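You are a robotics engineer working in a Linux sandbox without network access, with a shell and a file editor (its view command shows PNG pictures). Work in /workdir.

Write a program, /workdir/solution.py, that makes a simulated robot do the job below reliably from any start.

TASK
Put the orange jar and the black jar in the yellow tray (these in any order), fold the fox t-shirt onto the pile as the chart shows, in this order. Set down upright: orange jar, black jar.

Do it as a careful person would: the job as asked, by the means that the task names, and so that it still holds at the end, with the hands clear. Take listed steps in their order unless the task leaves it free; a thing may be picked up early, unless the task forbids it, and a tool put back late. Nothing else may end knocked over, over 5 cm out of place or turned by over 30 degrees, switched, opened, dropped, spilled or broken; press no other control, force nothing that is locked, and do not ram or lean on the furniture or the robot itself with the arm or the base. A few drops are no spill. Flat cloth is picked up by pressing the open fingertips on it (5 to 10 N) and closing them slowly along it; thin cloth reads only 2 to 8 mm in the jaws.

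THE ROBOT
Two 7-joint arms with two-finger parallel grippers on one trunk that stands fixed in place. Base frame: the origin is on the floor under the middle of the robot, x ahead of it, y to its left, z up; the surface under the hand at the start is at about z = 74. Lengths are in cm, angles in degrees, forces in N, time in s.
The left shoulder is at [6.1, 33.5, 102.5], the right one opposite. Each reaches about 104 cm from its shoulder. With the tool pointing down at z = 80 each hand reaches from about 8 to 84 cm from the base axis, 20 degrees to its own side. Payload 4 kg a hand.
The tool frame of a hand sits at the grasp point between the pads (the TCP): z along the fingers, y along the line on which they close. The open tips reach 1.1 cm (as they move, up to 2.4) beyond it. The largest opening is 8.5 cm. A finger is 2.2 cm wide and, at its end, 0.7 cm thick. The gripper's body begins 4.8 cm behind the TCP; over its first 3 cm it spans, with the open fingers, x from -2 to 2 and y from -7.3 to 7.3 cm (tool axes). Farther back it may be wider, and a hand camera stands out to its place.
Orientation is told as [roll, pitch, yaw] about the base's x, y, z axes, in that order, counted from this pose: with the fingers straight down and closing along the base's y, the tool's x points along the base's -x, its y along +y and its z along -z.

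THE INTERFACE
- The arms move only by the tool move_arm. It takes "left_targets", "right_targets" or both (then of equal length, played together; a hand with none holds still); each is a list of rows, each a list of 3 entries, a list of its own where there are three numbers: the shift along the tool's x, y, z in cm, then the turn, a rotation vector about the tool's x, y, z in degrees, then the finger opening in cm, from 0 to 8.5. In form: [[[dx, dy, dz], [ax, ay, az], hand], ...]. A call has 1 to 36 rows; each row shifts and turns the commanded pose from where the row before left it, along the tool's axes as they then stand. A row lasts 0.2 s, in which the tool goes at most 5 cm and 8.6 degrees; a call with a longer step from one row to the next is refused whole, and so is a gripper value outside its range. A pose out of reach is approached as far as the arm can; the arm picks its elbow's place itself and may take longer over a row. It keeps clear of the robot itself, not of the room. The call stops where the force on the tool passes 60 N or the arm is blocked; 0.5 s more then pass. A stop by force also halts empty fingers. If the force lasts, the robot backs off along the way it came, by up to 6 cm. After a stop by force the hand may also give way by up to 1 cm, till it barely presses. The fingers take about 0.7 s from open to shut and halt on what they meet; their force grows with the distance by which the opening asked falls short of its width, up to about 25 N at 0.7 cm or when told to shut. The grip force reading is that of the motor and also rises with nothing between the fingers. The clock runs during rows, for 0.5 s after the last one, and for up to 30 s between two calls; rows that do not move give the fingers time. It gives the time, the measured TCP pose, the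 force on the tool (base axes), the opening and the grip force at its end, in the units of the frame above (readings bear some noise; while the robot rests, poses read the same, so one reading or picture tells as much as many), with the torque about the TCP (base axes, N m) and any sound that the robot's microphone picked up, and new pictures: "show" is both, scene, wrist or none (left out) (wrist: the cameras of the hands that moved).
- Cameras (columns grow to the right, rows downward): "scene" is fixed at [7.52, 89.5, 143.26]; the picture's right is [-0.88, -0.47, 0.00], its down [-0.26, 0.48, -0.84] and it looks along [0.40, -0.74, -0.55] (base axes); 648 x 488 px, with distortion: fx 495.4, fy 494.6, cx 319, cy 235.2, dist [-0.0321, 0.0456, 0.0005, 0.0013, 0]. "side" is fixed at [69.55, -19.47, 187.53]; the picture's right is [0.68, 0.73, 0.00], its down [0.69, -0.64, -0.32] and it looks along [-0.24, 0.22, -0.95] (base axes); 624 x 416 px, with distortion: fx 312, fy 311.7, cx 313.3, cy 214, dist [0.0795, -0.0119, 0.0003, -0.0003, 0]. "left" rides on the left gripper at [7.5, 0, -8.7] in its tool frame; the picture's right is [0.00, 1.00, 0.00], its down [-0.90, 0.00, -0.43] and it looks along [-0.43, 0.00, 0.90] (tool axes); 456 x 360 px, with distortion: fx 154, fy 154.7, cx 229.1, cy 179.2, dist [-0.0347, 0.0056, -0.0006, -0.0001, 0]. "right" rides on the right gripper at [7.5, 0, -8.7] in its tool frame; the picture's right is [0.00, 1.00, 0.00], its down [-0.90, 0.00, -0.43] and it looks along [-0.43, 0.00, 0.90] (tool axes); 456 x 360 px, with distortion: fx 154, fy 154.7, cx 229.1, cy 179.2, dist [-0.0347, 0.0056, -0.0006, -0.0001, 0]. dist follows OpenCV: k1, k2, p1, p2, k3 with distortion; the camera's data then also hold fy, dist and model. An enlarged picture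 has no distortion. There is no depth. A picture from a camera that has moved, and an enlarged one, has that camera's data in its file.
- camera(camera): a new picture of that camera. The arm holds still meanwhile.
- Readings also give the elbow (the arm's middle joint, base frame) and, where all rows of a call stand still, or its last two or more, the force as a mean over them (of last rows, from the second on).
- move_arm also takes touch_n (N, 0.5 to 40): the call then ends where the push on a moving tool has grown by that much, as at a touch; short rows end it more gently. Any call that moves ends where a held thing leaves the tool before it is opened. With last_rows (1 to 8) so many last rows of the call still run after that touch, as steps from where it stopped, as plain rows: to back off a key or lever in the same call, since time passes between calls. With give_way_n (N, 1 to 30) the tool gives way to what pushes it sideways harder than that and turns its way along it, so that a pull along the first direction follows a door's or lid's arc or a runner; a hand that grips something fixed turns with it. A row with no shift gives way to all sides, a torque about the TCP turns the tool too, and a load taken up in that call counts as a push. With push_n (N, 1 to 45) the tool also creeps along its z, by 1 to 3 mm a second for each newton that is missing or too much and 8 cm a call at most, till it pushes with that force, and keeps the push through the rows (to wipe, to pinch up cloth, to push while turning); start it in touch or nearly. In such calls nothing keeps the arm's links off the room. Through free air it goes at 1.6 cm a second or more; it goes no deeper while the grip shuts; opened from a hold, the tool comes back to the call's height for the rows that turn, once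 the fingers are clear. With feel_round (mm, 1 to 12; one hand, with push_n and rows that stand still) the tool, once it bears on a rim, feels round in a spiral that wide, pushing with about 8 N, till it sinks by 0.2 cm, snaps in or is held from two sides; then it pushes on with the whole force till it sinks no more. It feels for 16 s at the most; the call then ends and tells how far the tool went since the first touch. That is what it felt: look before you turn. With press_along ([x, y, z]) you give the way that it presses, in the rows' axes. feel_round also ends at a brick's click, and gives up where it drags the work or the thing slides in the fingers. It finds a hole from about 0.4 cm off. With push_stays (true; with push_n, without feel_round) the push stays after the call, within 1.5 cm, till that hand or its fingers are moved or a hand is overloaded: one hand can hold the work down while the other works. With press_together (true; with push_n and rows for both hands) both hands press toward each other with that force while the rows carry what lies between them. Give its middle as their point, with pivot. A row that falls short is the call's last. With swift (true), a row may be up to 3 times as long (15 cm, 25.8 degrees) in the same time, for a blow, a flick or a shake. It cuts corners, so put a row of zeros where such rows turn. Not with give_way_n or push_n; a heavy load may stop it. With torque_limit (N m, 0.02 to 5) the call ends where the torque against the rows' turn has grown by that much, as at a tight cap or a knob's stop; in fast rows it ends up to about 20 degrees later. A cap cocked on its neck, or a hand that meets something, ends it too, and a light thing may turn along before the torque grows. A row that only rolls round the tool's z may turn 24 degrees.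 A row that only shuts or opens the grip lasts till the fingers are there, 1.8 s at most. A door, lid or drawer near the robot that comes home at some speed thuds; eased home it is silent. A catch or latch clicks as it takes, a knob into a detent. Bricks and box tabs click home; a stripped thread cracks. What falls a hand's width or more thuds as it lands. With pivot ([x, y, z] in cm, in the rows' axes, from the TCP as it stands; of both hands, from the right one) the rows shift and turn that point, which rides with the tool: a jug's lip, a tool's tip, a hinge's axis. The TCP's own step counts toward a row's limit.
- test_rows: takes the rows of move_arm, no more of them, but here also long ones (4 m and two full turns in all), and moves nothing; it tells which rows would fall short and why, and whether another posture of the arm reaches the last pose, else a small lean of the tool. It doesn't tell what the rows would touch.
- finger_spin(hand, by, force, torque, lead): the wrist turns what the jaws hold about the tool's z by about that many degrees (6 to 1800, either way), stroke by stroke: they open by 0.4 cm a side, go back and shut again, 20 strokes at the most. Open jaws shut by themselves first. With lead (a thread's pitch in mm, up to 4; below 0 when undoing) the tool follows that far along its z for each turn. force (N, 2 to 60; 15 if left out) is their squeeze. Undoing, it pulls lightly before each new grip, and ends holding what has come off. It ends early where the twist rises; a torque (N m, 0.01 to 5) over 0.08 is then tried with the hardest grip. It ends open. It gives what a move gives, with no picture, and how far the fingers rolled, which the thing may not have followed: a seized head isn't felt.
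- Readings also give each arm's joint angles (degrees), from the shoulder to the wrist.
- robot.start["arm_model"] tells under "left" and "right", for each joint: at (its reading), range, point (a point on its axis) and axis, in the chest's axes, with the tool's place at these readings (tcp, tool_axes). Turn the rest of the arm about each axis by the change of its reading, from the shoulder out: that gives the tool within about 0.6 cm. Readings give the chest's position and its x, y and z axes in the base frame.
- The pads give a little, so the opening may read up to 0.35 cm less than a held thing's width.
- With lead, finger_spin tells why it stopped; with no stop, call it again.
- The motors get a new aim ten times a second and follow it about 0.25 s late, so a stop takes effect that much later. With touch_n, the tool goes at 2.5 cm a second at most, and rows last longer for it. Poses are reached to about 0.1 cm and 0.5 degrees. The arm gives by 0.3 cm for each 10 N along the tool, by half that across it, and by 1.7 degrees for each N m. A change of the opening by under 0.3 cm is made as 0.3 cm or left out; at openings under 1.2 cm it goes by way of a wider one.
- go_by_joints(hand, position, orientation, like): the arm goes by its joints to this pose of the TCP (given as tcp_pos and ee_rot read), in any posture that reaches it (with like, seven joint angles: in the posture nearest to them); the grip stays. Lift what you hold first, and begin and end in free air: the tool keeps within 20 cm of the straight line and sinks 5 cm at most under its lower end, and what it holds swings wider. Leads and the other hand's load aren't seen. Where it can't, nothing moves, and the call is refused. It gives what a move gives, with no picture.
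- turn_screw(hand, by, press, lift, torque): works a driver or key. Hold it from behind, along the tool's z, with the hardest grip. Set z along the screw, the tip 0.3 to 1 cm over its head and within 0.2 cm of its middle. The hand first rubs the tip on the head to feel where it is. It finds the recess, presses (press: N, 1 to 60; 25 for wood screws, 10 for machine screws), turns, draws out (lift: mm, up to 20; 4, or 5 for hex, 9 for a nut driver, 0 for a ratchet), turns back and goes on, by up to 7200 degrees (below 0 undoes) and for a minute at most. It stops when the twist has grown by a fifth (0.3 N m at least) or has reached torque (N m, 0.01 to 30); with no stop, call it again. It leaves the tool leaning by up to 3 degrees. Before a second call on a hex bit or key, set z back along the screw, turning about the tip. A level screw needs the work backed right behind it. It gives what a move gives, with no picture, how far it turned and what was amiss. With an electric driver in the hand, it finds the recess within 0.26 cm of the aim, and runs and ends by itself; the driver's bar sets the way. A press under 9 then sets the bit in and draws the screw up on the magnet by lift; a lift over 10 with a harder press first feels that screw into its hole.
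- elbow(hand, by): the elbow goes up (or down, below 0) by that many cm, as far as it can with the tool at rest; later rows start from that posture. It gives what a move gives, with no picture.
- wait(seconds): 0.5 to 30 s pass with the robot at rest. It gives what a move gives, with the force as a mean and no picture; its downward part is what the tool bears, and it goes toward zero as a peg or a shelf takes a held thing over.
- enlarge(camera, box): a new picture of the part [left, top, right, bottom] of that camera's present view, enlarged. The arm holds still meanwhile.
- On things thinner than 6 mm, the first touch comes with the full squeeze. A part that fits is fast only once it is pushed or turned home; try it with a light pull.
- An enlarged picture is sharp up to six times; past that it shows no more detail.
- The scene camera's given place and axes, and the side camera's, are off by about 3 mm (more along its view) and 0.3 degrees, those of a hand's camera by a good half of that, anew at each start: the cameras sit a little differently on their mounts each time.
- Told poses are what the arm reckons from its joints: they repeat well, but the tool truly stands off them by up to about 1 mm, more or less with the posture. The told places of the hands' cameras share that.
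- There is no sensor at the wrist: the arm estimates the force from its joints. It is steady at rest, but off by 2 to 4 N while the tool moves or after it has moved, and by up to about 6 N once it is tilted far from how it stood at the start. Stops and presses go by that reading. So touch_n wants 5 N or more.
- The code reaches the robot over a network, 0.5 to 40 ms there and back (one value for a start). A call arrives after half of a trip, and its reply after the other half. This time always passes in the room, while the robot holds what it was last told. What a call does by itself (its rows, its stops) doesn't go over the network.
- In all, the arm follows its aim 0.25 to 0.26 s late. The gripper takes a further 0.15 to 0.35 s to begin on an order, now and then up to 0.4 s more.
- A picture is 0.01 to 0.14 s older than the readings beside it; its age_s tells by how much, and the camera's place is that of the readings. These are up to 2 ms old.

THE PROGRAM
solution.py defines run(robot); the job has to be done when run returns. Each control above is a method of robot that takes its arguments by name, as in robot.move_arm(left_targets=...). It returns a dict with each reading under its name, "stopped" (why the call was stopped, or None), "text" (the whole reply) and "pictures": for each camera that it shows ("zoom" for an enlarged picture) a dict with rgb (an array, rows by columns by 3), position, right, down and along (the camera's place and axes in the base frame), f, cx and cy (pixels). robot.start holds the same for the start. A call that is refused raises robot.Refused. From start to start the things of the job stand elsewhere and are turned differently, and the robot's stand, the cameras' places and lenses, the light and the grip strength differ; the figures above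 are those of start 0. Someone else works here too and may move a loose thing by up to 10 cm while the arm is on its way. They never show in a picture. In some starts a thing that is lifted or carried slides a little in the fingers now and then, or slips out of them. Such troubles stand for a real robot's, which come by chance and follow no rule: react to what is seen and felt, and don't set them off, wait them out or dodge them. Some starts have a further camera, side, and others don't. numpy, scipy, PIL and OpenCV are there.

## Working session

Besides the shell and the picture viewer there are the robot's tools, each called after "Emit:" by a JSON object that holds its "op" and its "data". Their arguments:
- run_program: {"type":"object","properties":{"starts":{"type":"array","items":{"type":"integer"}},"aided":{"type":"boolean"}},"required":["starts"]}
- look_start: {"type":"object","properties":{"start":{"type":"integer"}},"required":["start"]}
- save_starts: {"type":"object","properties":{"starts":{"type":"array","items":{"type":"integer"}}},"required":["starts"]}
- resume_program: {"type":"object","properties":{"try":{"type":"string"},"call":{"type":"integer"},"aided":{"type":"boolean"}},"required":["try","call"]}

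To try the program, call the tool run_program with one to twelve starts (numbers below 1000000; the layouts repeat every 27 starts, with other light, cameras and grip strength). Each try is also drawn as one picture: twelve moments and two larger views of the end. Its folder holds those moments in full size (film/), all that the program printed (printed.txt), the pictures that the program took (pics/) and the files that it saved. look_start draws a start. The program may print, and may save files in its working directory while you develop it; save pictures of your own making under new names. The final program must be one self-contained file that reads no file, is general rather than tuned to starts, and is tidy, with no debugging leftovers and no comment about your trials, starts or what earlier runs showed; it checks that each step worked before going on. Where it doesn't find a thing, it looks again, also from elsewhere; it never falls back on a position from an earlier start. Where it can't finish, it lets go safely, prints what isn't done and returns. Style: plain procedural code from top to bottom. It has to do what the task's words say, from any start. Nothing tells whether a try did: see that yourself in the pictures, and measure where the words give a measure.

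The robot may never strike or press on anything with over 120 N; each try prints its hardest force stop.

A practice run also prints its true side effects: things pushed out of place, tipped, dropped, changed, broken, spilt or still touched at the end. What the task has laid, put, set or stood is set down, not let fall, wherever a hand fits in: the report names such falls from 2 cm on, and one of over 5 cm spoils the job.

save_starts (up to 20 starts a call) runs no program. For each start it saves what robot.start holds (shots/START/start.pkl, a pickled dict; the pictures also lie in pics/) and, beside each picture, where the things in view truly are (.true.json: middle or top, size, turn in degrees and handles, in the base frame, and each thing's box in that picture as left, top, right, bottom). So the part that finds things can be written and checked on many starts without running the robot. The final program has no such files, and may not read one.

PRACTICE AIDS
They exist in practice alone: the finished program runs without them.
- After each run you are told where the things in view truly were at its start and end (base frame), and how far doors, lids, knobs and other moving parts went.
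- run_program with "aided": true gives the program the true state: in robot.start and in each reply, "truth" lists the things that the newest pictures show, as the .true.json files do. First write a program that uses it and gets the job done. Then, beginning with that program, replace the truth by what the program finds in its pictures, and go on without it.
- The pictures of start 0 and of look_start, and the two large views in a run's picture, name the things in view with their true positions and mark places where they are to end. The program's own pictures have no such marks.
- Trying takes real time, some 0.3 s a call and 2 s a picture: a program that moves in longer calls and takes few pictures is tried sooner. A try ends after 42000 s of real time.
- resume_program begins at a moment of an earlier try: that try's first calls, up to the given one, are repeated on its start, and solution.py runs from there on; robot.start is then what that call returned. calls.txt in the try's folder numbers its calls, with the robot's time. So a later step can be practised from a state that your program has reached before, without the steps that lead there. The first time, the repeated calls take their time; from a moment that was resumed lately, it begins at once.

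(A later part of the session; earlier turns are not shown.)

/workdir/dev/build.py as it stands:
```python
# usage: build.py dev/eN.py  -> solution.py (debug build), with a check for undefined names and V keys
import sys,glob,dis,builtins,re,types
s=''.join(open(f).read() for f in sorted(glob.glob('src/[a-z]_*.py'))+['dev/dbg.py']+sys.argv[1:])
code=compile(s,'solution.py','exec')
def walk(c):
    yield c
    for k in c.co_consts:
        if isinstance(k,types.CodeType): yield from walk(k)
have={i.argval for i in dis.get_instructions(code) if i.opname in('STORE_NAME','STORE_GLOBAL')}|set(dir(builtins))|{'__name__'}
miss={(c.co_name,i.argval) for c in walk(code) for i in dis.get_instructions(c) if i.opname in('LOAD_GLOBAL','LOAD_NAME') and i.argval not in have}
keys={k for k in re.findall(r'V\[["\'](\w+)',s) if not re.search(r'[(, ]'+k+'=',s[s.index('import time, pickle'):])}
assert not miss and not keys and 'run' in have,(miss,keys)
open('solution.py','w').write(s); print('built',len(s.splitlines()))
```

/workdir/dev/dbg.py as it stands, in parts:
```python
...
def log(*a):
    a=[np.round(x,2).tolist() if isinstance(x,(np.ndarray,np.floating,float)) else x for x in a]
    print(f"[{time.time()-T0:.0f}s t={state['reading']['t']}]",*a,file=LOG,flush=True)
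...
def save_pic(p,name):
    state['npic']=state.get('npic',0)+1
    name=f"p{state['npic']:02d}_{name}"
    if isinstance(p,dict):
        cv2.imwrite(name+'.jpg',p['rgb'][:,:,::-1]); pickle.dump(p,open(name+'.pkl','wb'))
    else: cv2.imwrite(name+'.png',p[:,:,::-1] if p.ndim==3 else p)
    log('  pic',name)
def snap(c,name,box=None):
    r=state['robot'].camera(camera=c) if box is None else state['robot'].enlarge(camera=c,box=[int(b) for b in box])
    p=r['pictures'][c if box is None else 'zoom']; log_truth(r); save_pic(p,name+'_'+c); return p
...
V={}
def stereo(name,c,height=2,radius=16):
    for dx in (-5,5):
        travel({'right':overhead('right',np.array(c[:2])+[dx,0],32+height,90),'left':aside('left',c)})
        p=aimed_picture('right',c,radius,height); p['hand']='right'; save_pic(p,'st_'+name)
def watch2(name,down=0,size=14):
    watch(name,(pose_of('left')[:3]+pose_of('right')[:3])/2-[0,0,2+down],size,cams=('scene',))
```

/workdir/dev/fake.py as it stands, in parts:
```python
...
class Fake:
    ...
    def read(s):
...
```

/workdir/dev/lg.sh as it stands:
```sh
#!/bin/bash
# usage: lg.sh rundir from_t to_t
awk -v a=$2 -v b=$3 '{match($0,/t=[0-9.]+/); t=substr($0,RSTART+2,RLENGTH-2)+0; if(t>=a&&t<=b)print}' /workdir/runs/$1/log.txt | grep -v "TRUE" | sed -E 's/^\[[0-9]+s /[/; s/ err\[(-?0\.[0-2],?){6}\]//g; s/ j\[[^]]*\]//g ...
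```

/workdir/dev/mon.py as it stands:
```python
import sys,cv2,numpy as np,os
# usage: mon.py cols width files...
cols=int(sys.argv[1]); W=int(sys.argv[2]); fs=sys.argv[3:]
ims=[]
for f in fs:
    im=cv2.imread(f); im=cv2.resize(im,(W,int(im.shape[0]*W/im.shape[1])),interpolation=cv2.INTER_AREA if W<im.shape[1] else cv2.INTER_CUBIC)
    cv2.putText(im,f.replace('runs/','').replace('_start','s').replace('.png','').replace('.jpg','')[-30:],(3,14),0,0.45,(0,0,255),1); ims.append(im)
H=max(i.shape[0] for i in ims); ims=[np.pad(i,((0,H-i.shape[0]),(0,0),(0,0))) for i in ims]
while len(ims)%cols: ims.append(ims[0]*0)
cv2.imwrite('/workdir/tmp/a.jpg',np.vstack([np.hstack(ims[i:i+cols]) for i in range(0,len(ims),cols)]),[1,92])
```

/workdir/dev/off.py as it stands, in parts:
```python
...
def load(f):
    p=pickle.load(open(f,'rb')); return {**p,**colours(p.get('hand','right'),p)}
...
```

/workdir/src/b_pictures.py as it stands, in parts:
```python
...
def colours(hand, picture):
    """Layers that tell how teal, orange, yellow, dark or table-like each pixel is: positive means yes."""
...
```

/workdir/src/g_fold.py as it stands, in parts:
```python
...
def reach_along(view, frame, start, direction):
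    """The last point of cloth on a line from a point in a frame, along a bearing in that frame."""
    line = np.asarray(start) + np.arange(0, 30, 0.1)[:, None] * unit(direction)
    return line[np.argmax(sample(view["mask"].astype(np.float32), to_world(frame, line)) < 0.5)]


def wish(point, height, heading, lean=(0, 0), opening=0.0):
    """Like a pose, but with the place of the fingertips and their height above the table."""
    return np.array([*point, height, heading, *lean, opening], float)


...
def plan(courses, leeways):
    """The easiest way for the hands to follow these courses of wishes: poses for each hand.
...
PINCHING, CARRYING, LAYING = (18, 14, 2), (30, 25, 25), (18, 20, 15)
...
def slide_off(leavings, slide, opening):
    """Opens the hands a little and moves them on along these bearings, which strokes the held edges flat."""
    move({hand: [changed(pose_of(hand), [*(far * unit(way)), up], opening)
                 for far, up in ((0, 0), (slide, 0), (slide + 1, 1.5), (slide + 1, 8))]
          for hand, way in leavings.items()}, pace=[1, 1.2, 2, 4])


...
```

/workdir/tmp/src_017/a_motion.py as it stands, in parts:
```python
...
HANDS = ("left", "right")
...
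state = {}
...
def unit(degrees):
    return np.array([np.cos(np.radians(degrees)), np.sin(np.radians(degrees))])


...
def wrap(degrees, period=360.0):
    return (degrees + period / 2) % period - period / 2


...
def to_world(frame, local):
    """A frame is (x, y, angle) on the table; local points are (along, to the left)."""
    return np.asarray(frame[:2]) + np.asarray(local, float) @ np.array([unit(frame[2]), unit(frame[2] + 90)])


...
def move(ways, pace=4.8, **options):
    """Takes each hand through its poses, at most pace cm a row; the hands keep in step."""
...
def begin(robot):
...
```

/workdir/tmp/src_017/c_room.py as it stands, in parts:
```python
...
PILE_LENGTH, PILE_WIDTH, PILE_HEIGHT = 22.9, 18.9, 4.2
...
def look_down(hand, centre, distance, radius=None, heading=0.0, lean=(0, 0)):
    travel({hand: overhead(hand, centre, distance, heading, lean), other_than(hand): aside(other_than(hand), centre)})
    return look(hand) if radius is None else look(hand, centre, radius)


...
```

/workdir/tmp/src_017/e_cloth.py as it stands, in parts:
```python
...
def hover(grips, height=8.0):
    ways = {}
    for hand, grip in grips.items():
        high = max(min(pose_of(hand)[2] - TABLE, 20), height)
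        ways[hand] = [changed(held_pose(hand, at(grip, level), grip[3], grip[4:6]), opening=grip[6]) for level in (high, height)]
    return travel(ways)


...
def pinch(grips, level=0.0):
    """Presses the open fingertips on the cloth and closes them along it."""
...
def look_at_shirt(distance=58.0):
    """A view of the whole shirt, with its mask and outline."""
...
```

View /workdir/tmp/a.jpg

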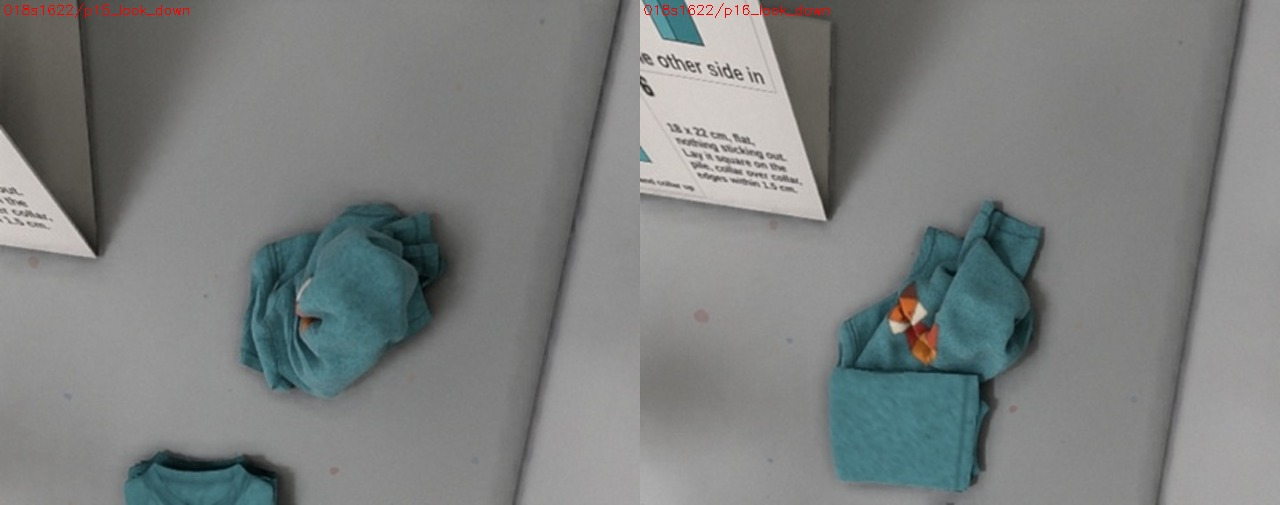

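```bash
cd /workdir && cat src/c_room.py
```

```text
# ---------------------------------------------------------------- the things on the table

JAR_WIDTH, JAR_HEIGHT = 4.1, 5.3
TRAY_LENGTH, TRAY_WIDTH, TRAY_RIM, TRAY_FLOOR = 15.0, 9.5, 2.5, 0.4
PILE_LENGTH, PILE_WIDTH, PILE_HEIGHT = 22.9, 18.9, 4.2
CHART_WIDTH, CHART_DEPTH, CHART_HEIGHT = 42.0, 19.3, 26.5
PRINT_ON_PILE = (3.5, -0.55, -12.5)


def on_table():
    return MAP_XY[..., 0] > state["edge"] + 0.4


def find_edge(views):
    """The x of the table's near edge."""
    edges = []
    for view in views:
        near = np.abs(MAP_XY[0, :, 1] - view["position"][1]) < 8
        table = mask_of(view, "table")[:200, near].mean(1)
        edges.append(MAP_XY[np.argmin(np.cumsum(table - 0.2)), 0, 0])
    return float(max(edges))


def find_tray(view):
    for blob in blobs(grown(grown(mask_of(view, "yellow", TRAY_RIM) & on_table(), 0.6), -0.6), 35):
        frame, length, width = box_around(MAP_XY[blob])
        if abs(length - TRAY_LENGTH) < 2.5 and abs(width - TRAY_WIDTH) < 2.5:
            return frame
    return None


def find_pile(view):
    """The frame of the pile's top shirt, pointing to its collar, from the fox printed on it."""
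    teal = mask_of(view, "teal", PILE_HEIGHT)
    warm = mask_of(view, "warm", PILE_HEIGHT) & on_table()
    for blob in blobs(grown(grown(warm, 0.8), -0.8), 25):
        fox = drawn(hull_of(MAP_XY[blob]))
        ring = grown(fox, 2.5) & ~grown(fox, 1)
        if area_of(fox) > 130 or teal[ring].mean() < 0.7 or not mask_of(view, "seen", PILE_HEIGHT)[ring].all():
            continue
        points = MAP_XY[blobs(grown(fox, 1.0) & ~teal, 0)[0]].astype(float)
        centre = points.mean(0)
        axis = np.linalg.eigh(np.cov(points.T))[1][:, 1]
        band = np.array([[along, side] for along in (10.5, 11.5) for side in range(-6, 7)])
        ahead, behind = (sample(teal.astype(np.float32), to_world([*centre, bearing(way)], band)).mean()
                         for way in (axis, -axis))
        angle = bearing(axis if ahead - behind + 0.5 * axis[0] > 0 else -axis) + PRINT_ON_PILE[2]
        return np.array([*to_world([*centre, angle], PRINT_ON_PILE[:2]), angle])
    return None


def pile_cover(view):
    return hidden_by(view, rectangle(state["pile"], PILE_LENGTH + 2.6, PILE_WIDTH + 3.4), PILE_HEIGHT)


def find_chart(view, taken):
    """The frame at the middle of the chart's foot, pointing to its back, from its lowest line of print."""
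    light = view["light"]
    paper = cv2.morphologyEx(light, cv2.MORPH_CLOSE, np.ones((7, 7), np.uint8))
    marks = to_map(view, 0, (paper - light) / (paper + 0.05) * (paper > 0.6)) > 0.17
    marks &= (MAP_XY[..., 0] > state["edge"] + 35) & ~taken & grown(mask_of(view, "seen"), -1.5)
    clusters = blobs(grown(marks, 3), 500)
    if not clusters:
        return None
    points = MAP_XY[clusters[0] & marks]
    hull = hull_of(points)
    sides = np.roll(hull, -1, 0) - hull
    front = np.argmin(sides[:, 1] + 0.5 * np.abs(sides[:, 0]))
    frame = np.array([*hull[front], bearing(sides[front]) + 90])
    local = to_local(frame, points)
    row = local[local[:, 0] < 3, 1]
    if abs(np.ptp(row) - CHART_WIDTH) > 16:
        return None
    return np.array([*to_world(frame, [-0.5, row.max() - CHART_WIDTH / 2]), frame[2]])


def clearance(points, radii=0.0):
    """How far balls at these points stay from the pile, the tray with the jars, the chart and the wall."""
    points = np.asarray(points, float)
    height = points[..., 2] - TABLE

    def from_block(local, length, width, top):
        gaps = np.stack([np.abs(local[..., 0]) - length / 2, np.abs(local[..., 1]) - width / 2, height - top])
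        return np.linalg.norm(np.maximum(gaps, 0), axis=0) + np.minimum(gaps.max(0), 0)

    pile = from_block(to_local(state["pile"], points), PILE_LENGTH + 2, PILE_WIDTH + 2, PILE_HEIGHT)
    tray = from_block(to_local(state["tray"], points), TRAY_LENGTH, TRAY_WIDTH, JAR_HEIGHT + TRAY_FLOOR)
    local = to_local(state["chart"], points)
    chart = from_block(local - [CHART_DEPTH / 2, 0], CHART_DEPTH, CHART_WIDTH, CHART_HEIGHT)
    chart = np.maximum(chart, 0.4 * height - 0.92 * local[..., 0])
    return np.min([pile, tray, chart, points[..., 1] - state.get("wall", -np.inf)], 0) - radii


def hand_balls(pose):
    """Balls that cover a hand, its camera and its wrist."""
    half = pose[6] / 2
    balls = [[0, 0, -10, 4.5], [0, 0, -17, 4.8], [0, 0, -24, 4.8], [0, 0, -31, 6], [7.5, 0, -10, 3], [-5, 0, -10.5, 2.8]]
    for side in (-1, 1):
        balls += [[0, side * (half + 0.3), 1.4, 1.2], [0, side * (half + 1.5), -2.5, 1.8],
                  [0, side * 5.2, -6.3, 2.2], [6, side * 3, -16, 2.5]]
    balls = np.array(balls)
    return pose[:3] + balls[:, :3] @ tool_axes(pose).T, balls[:, 3]


def arm_balls(hand, pose):
    """Balls that cover a whole arm, with its elbow up."""
    line = wrist_of(pose) - SHOULDER[hand]
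    span = norm(line)
    ahead = min(UPPER_ARM, (span ** 2 + UPPER_ARM ** 2 - FOREARM ** 2) / (2 * span))
    up = np.cross(line / span, np.append(unit(bearing(line) + 90), 0))
    elbow = SHOULDER[hand] + ahead * line / span + np.sqrt(UPPER_ARM ** 2 - ahead ** 2) * up
    links = np.vstack([np.linspace(SHOULDER[hand], elbow, 7), np.linspace(elbow, wrist_of(pose), 6)[1:-1]])
    centres, radii = hand_balls(pose)
    return np.vstack([centres, links]), np.append(radii, np.full(len(links), 5.5))


def gap_between(one, other):
    return float((np.linalg.norm(one[0][:, None] - other[0], axis=2) - one[1][:, None] - other[1]).min())


def awkwardness(hand, pose):
    """A cost for a pose: near things, near the end of the wrist's roll, cramped or out of reach."""
    roll = abs(pose[3] - outward(hand, wrist_of(pose)))
    room = clearance(*hand_balls(pose)).min()
    cramp = 29 - norm((wrist_of(pose) - SHOULDER[hand])[:2])
    return 3 * max(0, 2 - room) ** 2 + max(0, roll - 145) ** 2 / 60 + max(0, cramp) ** 2 / 4 + 10 * max(0, strain(hand, pose))


def overhead(hand, centre, distance, heading=0.0, lean=(0, 0)):
    """The pose from which a hand's camera looks at a place, leaning outward as much as the arm needs."""
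    for extra in range(0, 60, 2):
        pose = np.array([0, 0, 0, heading, *(lean + extra * unit(outward(hand, centre))), 8.5])
        pose[:3] = at(centre, 0) - tool_axes(pose) @ [7.5 - 0.05 * distance, 0, distance - 8.7]
        if strain(hand, pose) <= 0 and ("chart" not in state or clearance(*hand_balls(pose)).min() > 3):
            break
    return pose


def aside(hand, centre):
    """A pose in which a hand leaves room for the other one's work at a place."""
    side = np.sign(SHOULDER[hand][1])
    point = at([50, side * max(18, side * centre[1] + 34)], 28)
    return make_pose(hand, point, np.clip(pose_of(hand)[3], -70, 70), pose_of(hand)[6])


def look_down(hand, centre, distance, radius=None, heading=0.0, lean=(0, 0)):
    travel({hand: overhead(hand, centre, distance, heading, lean), other_than(hand): aside(other_than(hand), centre)})
    return look(hand) if radius is None else look(hand, centre, radius)


def survey_front():
    """Finds the table's edge, the tray and the pile."""
    for hand in HANDS:
        go_upright(hand, make_pose(hand, at([48, 0.6 * SHOULDER[hand][1]], 37), 90, 8.5))
    for lean in (12, 34, -12, 24, 0):
        travel({"left": make_pose("left", at([46, 20 + lean / 3], 40), 90, 8.5, (0, lean)),
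                "right": make_pose("right", at([46, -22 - lean / 3], 40), 90, 8.5, (0, -lean))})
        views = [look(hand) for hand in HANDS]
        state.setdefault("edge", find_edge(views))
        for name, find in (("tray", find_tray), ("pile", find_pile)):
            frames = [frame for frame in map(find, views) if frame is not None]
            if frames:
                state.setdefault(name, frames[0])
        if "tray" in state and "pile" in state:
            return
    raise Unfinished("the tray or the pile was not found")


def look_at_pile():
    """Renews the pile's place from close above."""
    for distance in (44, 54):
        pile = find_pile(look_down("right", state["pile"][:2] + [3, 0], distance, 0.55 * distance, heading=90))
        log("PILE", pile)  #DBG
        if pile is not None and norm(pile[:2] - state["pile"][:2]) < 15:
            state["pile"] = pile
            return


def chart_cover(view):
    foot = rectangle([*to_world(state["chart"], [CHART_DEPTH / 2, 0]), state["chart"][2]], CHART_DEPTH, CHART_WIDTH)
    top = to_world(state["chart"], [[13, CHART_WIDTH / 2], [13, -CHART_WIDTH / 2]])
    eye = np.asarray(view["position"])
    top = eye[:2] + (top - eye[:2]) * (eye[2] - TABLE) / max(eye[2] - TABLE - CHART_HEIGHT, 5)
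    return drawn(hull_of(np.vstack([foot, top])))


def survey_back():
    """Finds the chart and the crumpled shirt."""
    between = (state["tray"][1] + state["pile"][1]) / 2
    for ahead, across in ((52, -18), (58, -10), (48, -26)):
        centre = np.array([state["edge"] + ahead, between + across])
        travel({"left": aside("left", centre), "right": overhead("right", centre, 57, 0, (20, 0))})
        view = look("right", centre + [8, -across], 38)
        tray = hidden_by(view, rectangle(state["tray"], TRAY_LENGTH, TRAY_WIDTH), JAR_HEIGHT)
        cloth = np.any([drawn(outline_of(blob)) for blob in blobs(mask_of(view, "teal"), 1)] + [tray], 0)
        chart = find_chart(view, grown(cloth, 2))
        if chart is None:
            continue
        state["chart"] = chart
        view = look("right")
        heaps = blobs(mask_of(view, "teal") & ~pile_cover(view) & ~chart_cover(view), 120)
        if heaps:
            far = MAP_XY[heaps[0]].mean(0).astype(float)
            state["shirt"] = far + 0.1 * (view["position"][:2] - far)
            state["wall"] = min(state["pile"][1] - 17, state["shirt"][1] - 20)
            log("SURVEY", *[x for k in ("edge", "tray", "pile", "chart", "shirt") for x in (k, state[k])])  #DBG
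            return
    raise Unfinished("the chart or the shirt was not found")
```

```bash
cd /workdir
cat > dev/res.py <<'E'
import glob
def resume(d):
    d='/workdir/runs/'+d; t=open(d+'/log.txt').read()
    m=re.search(r'SURVEY edge (\S+) tray (.*) pile (.*) chart (.*) shirt (.*)',t); state['edge']=float(m[1])
    for k,v in zip(('tray','pile','chart','shirt'),m.groups()[1:]): state[k]=np.array(eval(v))
    state['wall']=min(state['pile'][1]-17,state['shirt'][1]-20)
    log("SURVEY", *[x for k in ("edge", "tray", "pile", "chart", "shirt") for x in (k, state[k])])
    for f in sorted(glob.glob(d+'/p0[12]_*.pkl')):
        p=pickle.load(open(f,'rb')); colours(p['hand'],p); save_pic(p,'survey')
    fits=[np.array(eval(x)) for x in re.findall(r'FIT (\[[^\]]*\])',t)]
    w=re.search(r'WORK (\[[^\]]*\])',t)
    if w: state['work']=np.array(eval(w[1])); state['shirt']=state['work'][:2]
    return fits
def tipshot(name,hands=HANDS,box=(153,150,305,270)):
    for h in hands: snap(h,name,box)
E
cat > dev/e12.py <<'E'
def turn_by_fold(view, frame):
    pile = state["pile"]
    turn = wrap(pile[2] - frame[2])
    fold = reach_along(view, frame, [-10, 0], 0)[0]
    edges = np.array([reach_along(view, frame, [fold - 3, 0], way)[1] for way in (90, -90)])
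    half = np.ptp(edges) / 2 - V["inset"]
    length = V["L"]
    log("PACKET", fold, edges)
    courses = {}
    for hand, side in zip(HANDS, (1, -1)):
        inward, across = frame[2] - side * 90, edges.mean() + side * half
        along = reach_along(view, frame, [-10, across], 0)[0] - V["tbite"]
        heading = frame[2] + 90
        course = [wish(to_world(frame, [along, across]), 0, heading, 12 * unit(inward), V["topen"])]
        for back, height in ((1, 5), (6, length + PILE_HEIGHT + 5)):
            course.append(wish(to_world(frame, [along - back, across]), height, heading, 14 * unit(inward)))
        for ahead, height in ((15, length + 5), (14, length - 1), (8, length - 2.5), (-2, length - 10.5), (-7.5, 5), (V["tend"], V["tlow"])):
            course.append(wish(to_world(pile, [ahead, side * (half + V["twide"])]), PILE_HEIGHT + height, heading + turn,
                               (18 + 8 * side) * unit(inward + turn)))
        courses[hand] = course
    ways = plan(courses, [PINCHING] + [CARRYING] * 7 + [LAYING])
    grips = {hand: way[0] for hand, way in ways.items()}
    hover(grips); tipshot("hover"); pinch(grips); tipshot("pinched")
    watch2("pinched")
    move({hand: way[1:3] for hand, way in ways.items()}, pace=3)
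    watch2("mid", 10, 18); tipshot("mid", box=(0, 0, 456, 360))
    move({hand: way[3:6] for hand, way in ways.items()}, pace=[4, 2, 2])
    watch2("touch", 12, 18); tipshot("touch", box=(0, 0, 456, 360))
    move({hand: way[6:] for hand, way in ways.items()}, pace=2)
    watch2("laid"); tipshot("laid", box=(0, 0, 456, 360))
    slide_off(dict.fromkeys(HANDS, pile[2] + 180), V["tslide"], V["let"])
def setV(k):
    V.update(press=0.2,let=2.0,short=0.7,low=1.1,hemgrip=2,hline=8.2,sline=8.4,lean=25,bite=2.1,sslide=0.5,slet=1.3,hbite=2.2,pinat=-18.5,inset=2.2,hwide=0.25,hlow=1.2,phi=0,ttilt=8,tback=0.3,
             twide=0.2,tlow=2.2,tslide=3,L=21,tbite=1.5,topen=4,tend=-9.8)
def run(robot):
    begin(robot); setV(0)
    try:
        f=resume('017_start1511')[-1]; state['shirt']=to_world(f,[-11,0])
        v=look_at_shirt(44)
        turn_by_fold(v,f)
        look_down('right',state['pile'],44,20,90)
        stereo('pile',state['pile'],7)
    except Exception as e:
        import traceback; log(traceback.format_exc()); print('EXC',e)
E
python3 dev/build.py dev/res.py dev/e12.py
```

```text
built 1379
```

Emit:
{"op": "resume_program", "data": {"try": "017_start1511", "call": 122, "aided": true}}

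```text
start 1511: the program ran to its end; ended at 228 s after 34 calls; force stops 0; side effects: none; picture: runs/019_start1511/film.png
truly, at the start (base frame, cm): orange jar middle [32.9, 24.6, 76.6], turned -83.0 degrees; jar tray top [55.9, 18.1, 74.4], turned -56.0 degrees; black jar middle [40.4, 18.9, 76.6], turned -111.0 degrees; fox t-shirt middle [70.8, -56.8, 77.6], its own corners (two of the hem, then the upper outer ends) [[62.9, -57.7, 74.2], [70.0, -55.8, 74.2], [76.5, -65.5, 74.1], [64.4, -49.2, 74.1]], the middle of its top edge [79.1, -57.2, 74.5], 20% lying open; yellow tray middle [55.9, 18.1, 75.2], turned -56.0 degrees; folding chart middle [85.9, -20.4, 87.3], turned -79.0 degrees
truly, at the end (base frame, cm): orange jar middle [53.8, 20.8, 77.0], turned -120.0 degrees; jar tray top [55.9, 18.1, 74.4], turned -56.0 degrees; black jar middle [58.2, 14.9, 77.0], turned 37.0 degrees; fox t-shirt middle [36.3, -64.1, 79.4], its own corners (two of the hem, then the upper outer ends) [[42.6, -53.4, 76.7], [40.1, -73.6, 75.1], [40.6, -70.6, 79.2], [40.0, -59.0, 79.2]], the middle of its top edge [48.9, -65.7, 78.5], 34% lying open; yellow tray middle [55.9, 18.1, 75.2], turned -56.0 degrees; folded shirt middle [38.3, -63.9, 77.1], turned -93.0 degrees; folded shirt middle [39.3, -64.0, 75.0], turned -96.0 degrees
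```

```bash
cd /workdir; d=runs/019_start1511; bash dev/lg.sh 019_start1511 195 222 250 | grep -v pic; python3 dev/st.py 019 pile 1; cp tmp/a.jpg tmp/st.jpg; python3 dev/mon.py 5 380 $(ls $d/p*.jpg | grep -v "survey\|st_") tmp/st.jpg
```

```text
[t=195.6] SURVEY edge 22.8 tray [55.6, 18.6, 123.69] pile [38.61, -63.91, -2.85] chart [75.63, -22.78, 10.7] shirt [69.69, -55.37]
[t=199.3]   mv l [50,22.2,102,-70,0,0,2.2] F[-0.9,-0.6,0.7] w2.21 | r [33,-11.8,109.3,0,0,0,8.5] err[0.1,-0.1,0,-0.3,0.2,0.1] F[-0.8,-0.9,0.5] w8.53 n 11 
[t=199.3] PACKET 0.5 [9.9, -10.4]
[t=199.3] PLAN 7.08 gaps [6, 6, 6, 9, 9, 8, 6, 6, 6] l [49,-4,-93,-1,-23]>[29,-54,-94,3,-44] tr[0,0,0,0] r [47,-21,87,1,23]>[28,-71,87,-1,-2] tr[0,0,0,0]
[t=206]   mv l [48.9,-3.9,82,-92.9,-1.3,-23.2,4] err[0,0,0.1,0.3,0.3,-0.3] F[-0.8,-0.6,-0.3] w4.0 | r [47,-21.5,82,87.1,1.3,23.2,4] F[0.6,-1.4,-1.5] w4.03 n 15 
[t=207.3]   mv l [48.9,-3.9,76.3,-92.9,-1.3,-23.2,4] err[0.2,-0.1,0.6,0.4,0.2,-0.4] F[-1.6,0.3,9.3] w4.03 | r [47,-21.5,76.3,87.1,1.3,23.2,4] err[0.1,0,0.3,-0.2,0,0.3] F[0.7,-1.6,8.1] w4.08 n 4 
[t=208.5]   mv l [48.9,-3.9,76.5,-92.9,-1.3,-23.2,0] err[0.2,-0.1,0.6,0.3,0.4,-0.2] F[-1,-0.9,8.4] w0.47 | r [47,-21.5,76.5,87.1,1.3,23.2,0] err[0.1,-0.1,0.3,-0.1,0.2,0.1] F[-0.2,-1.9,7.5] w0.57 n 1 
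[t=211.4]   mv l [42.9,-3.5,106.8,-91.8,-0.2,-23.5,0] err[0,0.1,0.2,-0.2,0.1,-0.3] F[0.4,-1.6,-1.6] w0.44 | r [41.1,-21.1,106.8,88.2,0.2,23.5,0] err[0,-0.1,0,-0.3,0.2,0] F[0.6,0,-2.5] w0.57 n 11 
[t=216.4]   mv l [46.4,-54.3,99,-88.2,18.4,-55.6,0] err[0.1,0.1,0.4,0,0.3,0] F[1.4,-3.8,-2.6] w0.39 | r [46.1,-72.2,99.2,88.3,1.3,-5.8,0] F[0.4,1.1,-0.7] w0.57 n 22 
[t=219.5]   mv l [29.1,-53.7,82.9,-93.9,2.9,-44.2,0] F[0.8,-1.8,-0.9] w0.39 | r [28.4,-71.5,82.8,86.6,-0.8,-1.9,0] err[0,0,-0.1,-0.2,0.3,0.2] F[1.6,-0.7,1] w0.57 n 13 
```

View /workdir/tmp/a.jpg

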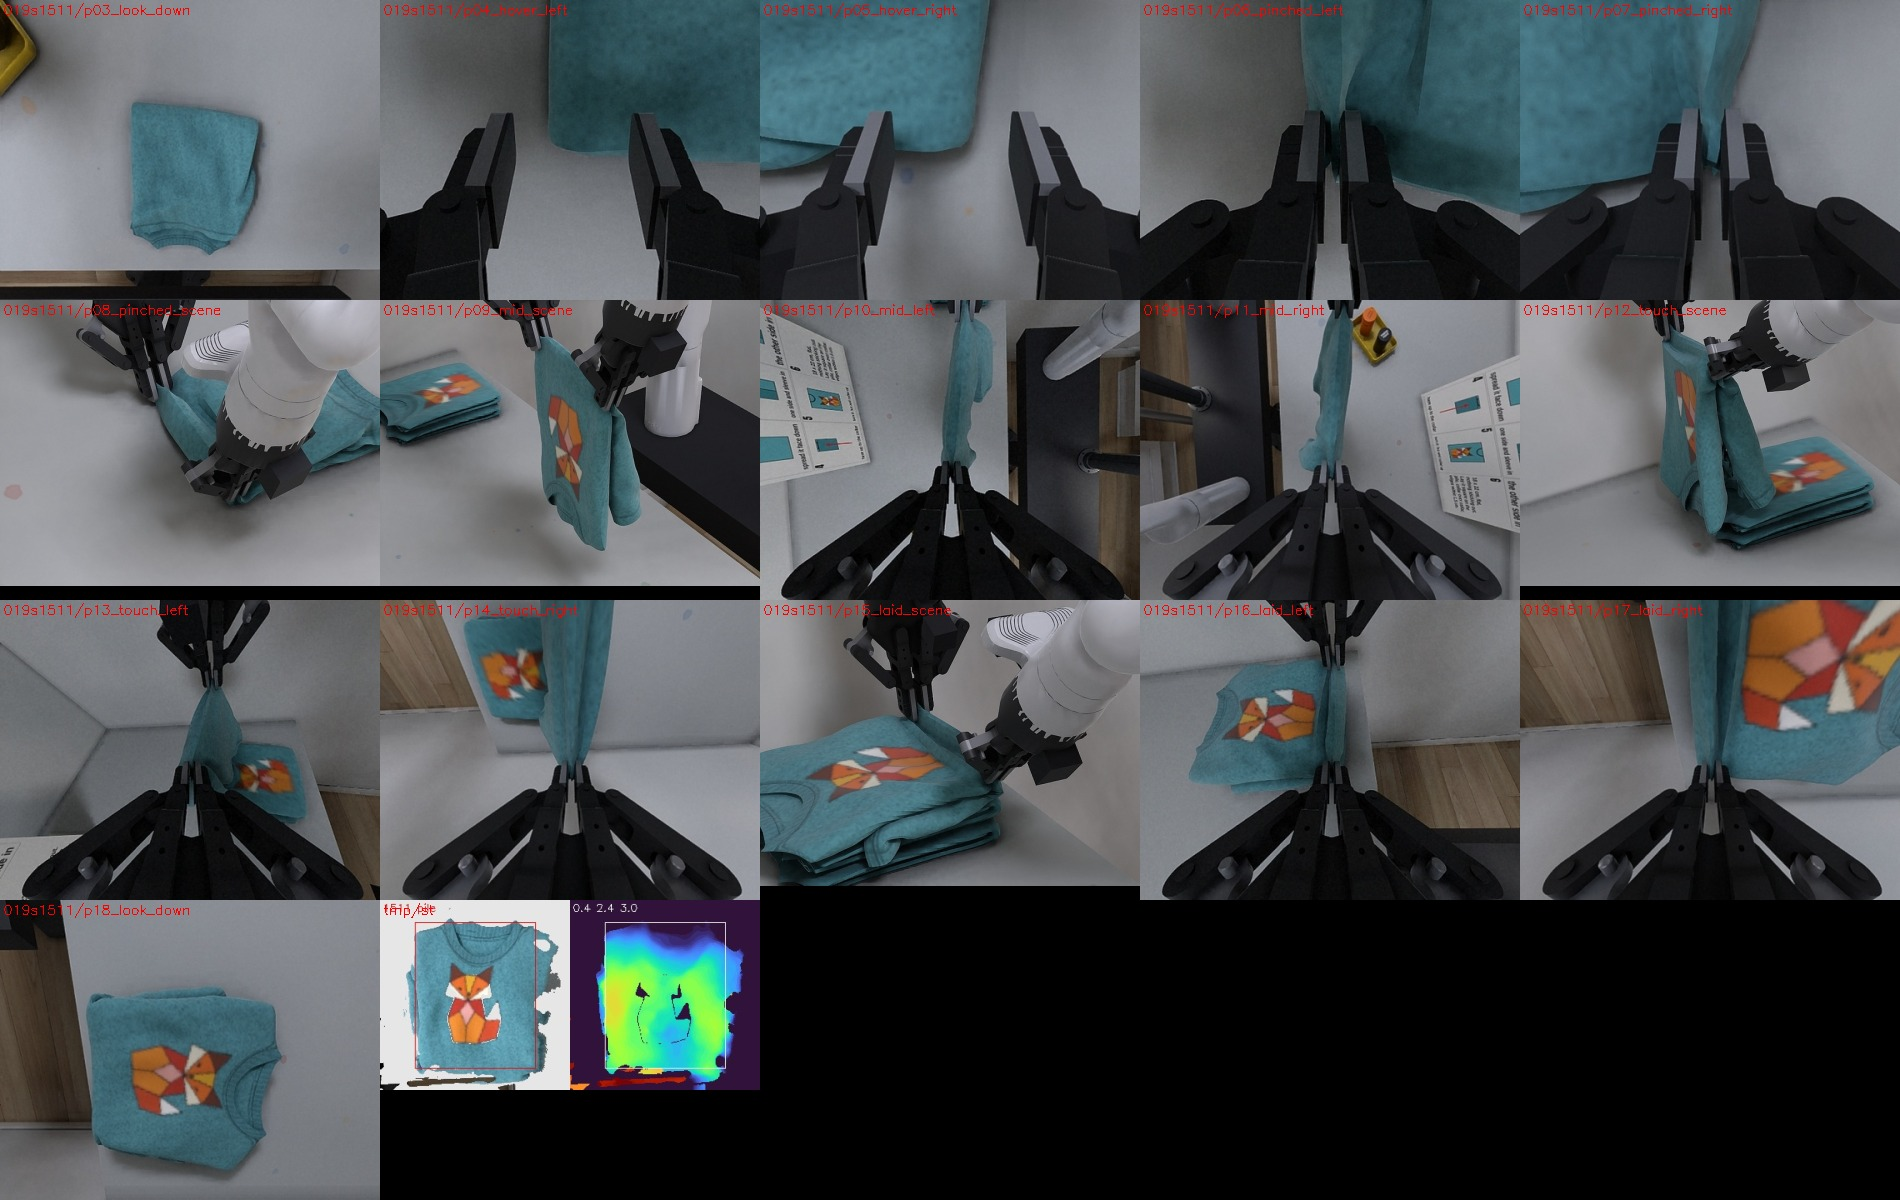

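```bash
cd /workdir && d=runs/019_start1511; python3 dev/mon.py 3 648 $d/p09*.jpg $d/p12*.jpg $d/p15*.jpg $d/p03*.jpg $d/p18*.jpg $d/p20*.jpg
```

```text
(no output)
```

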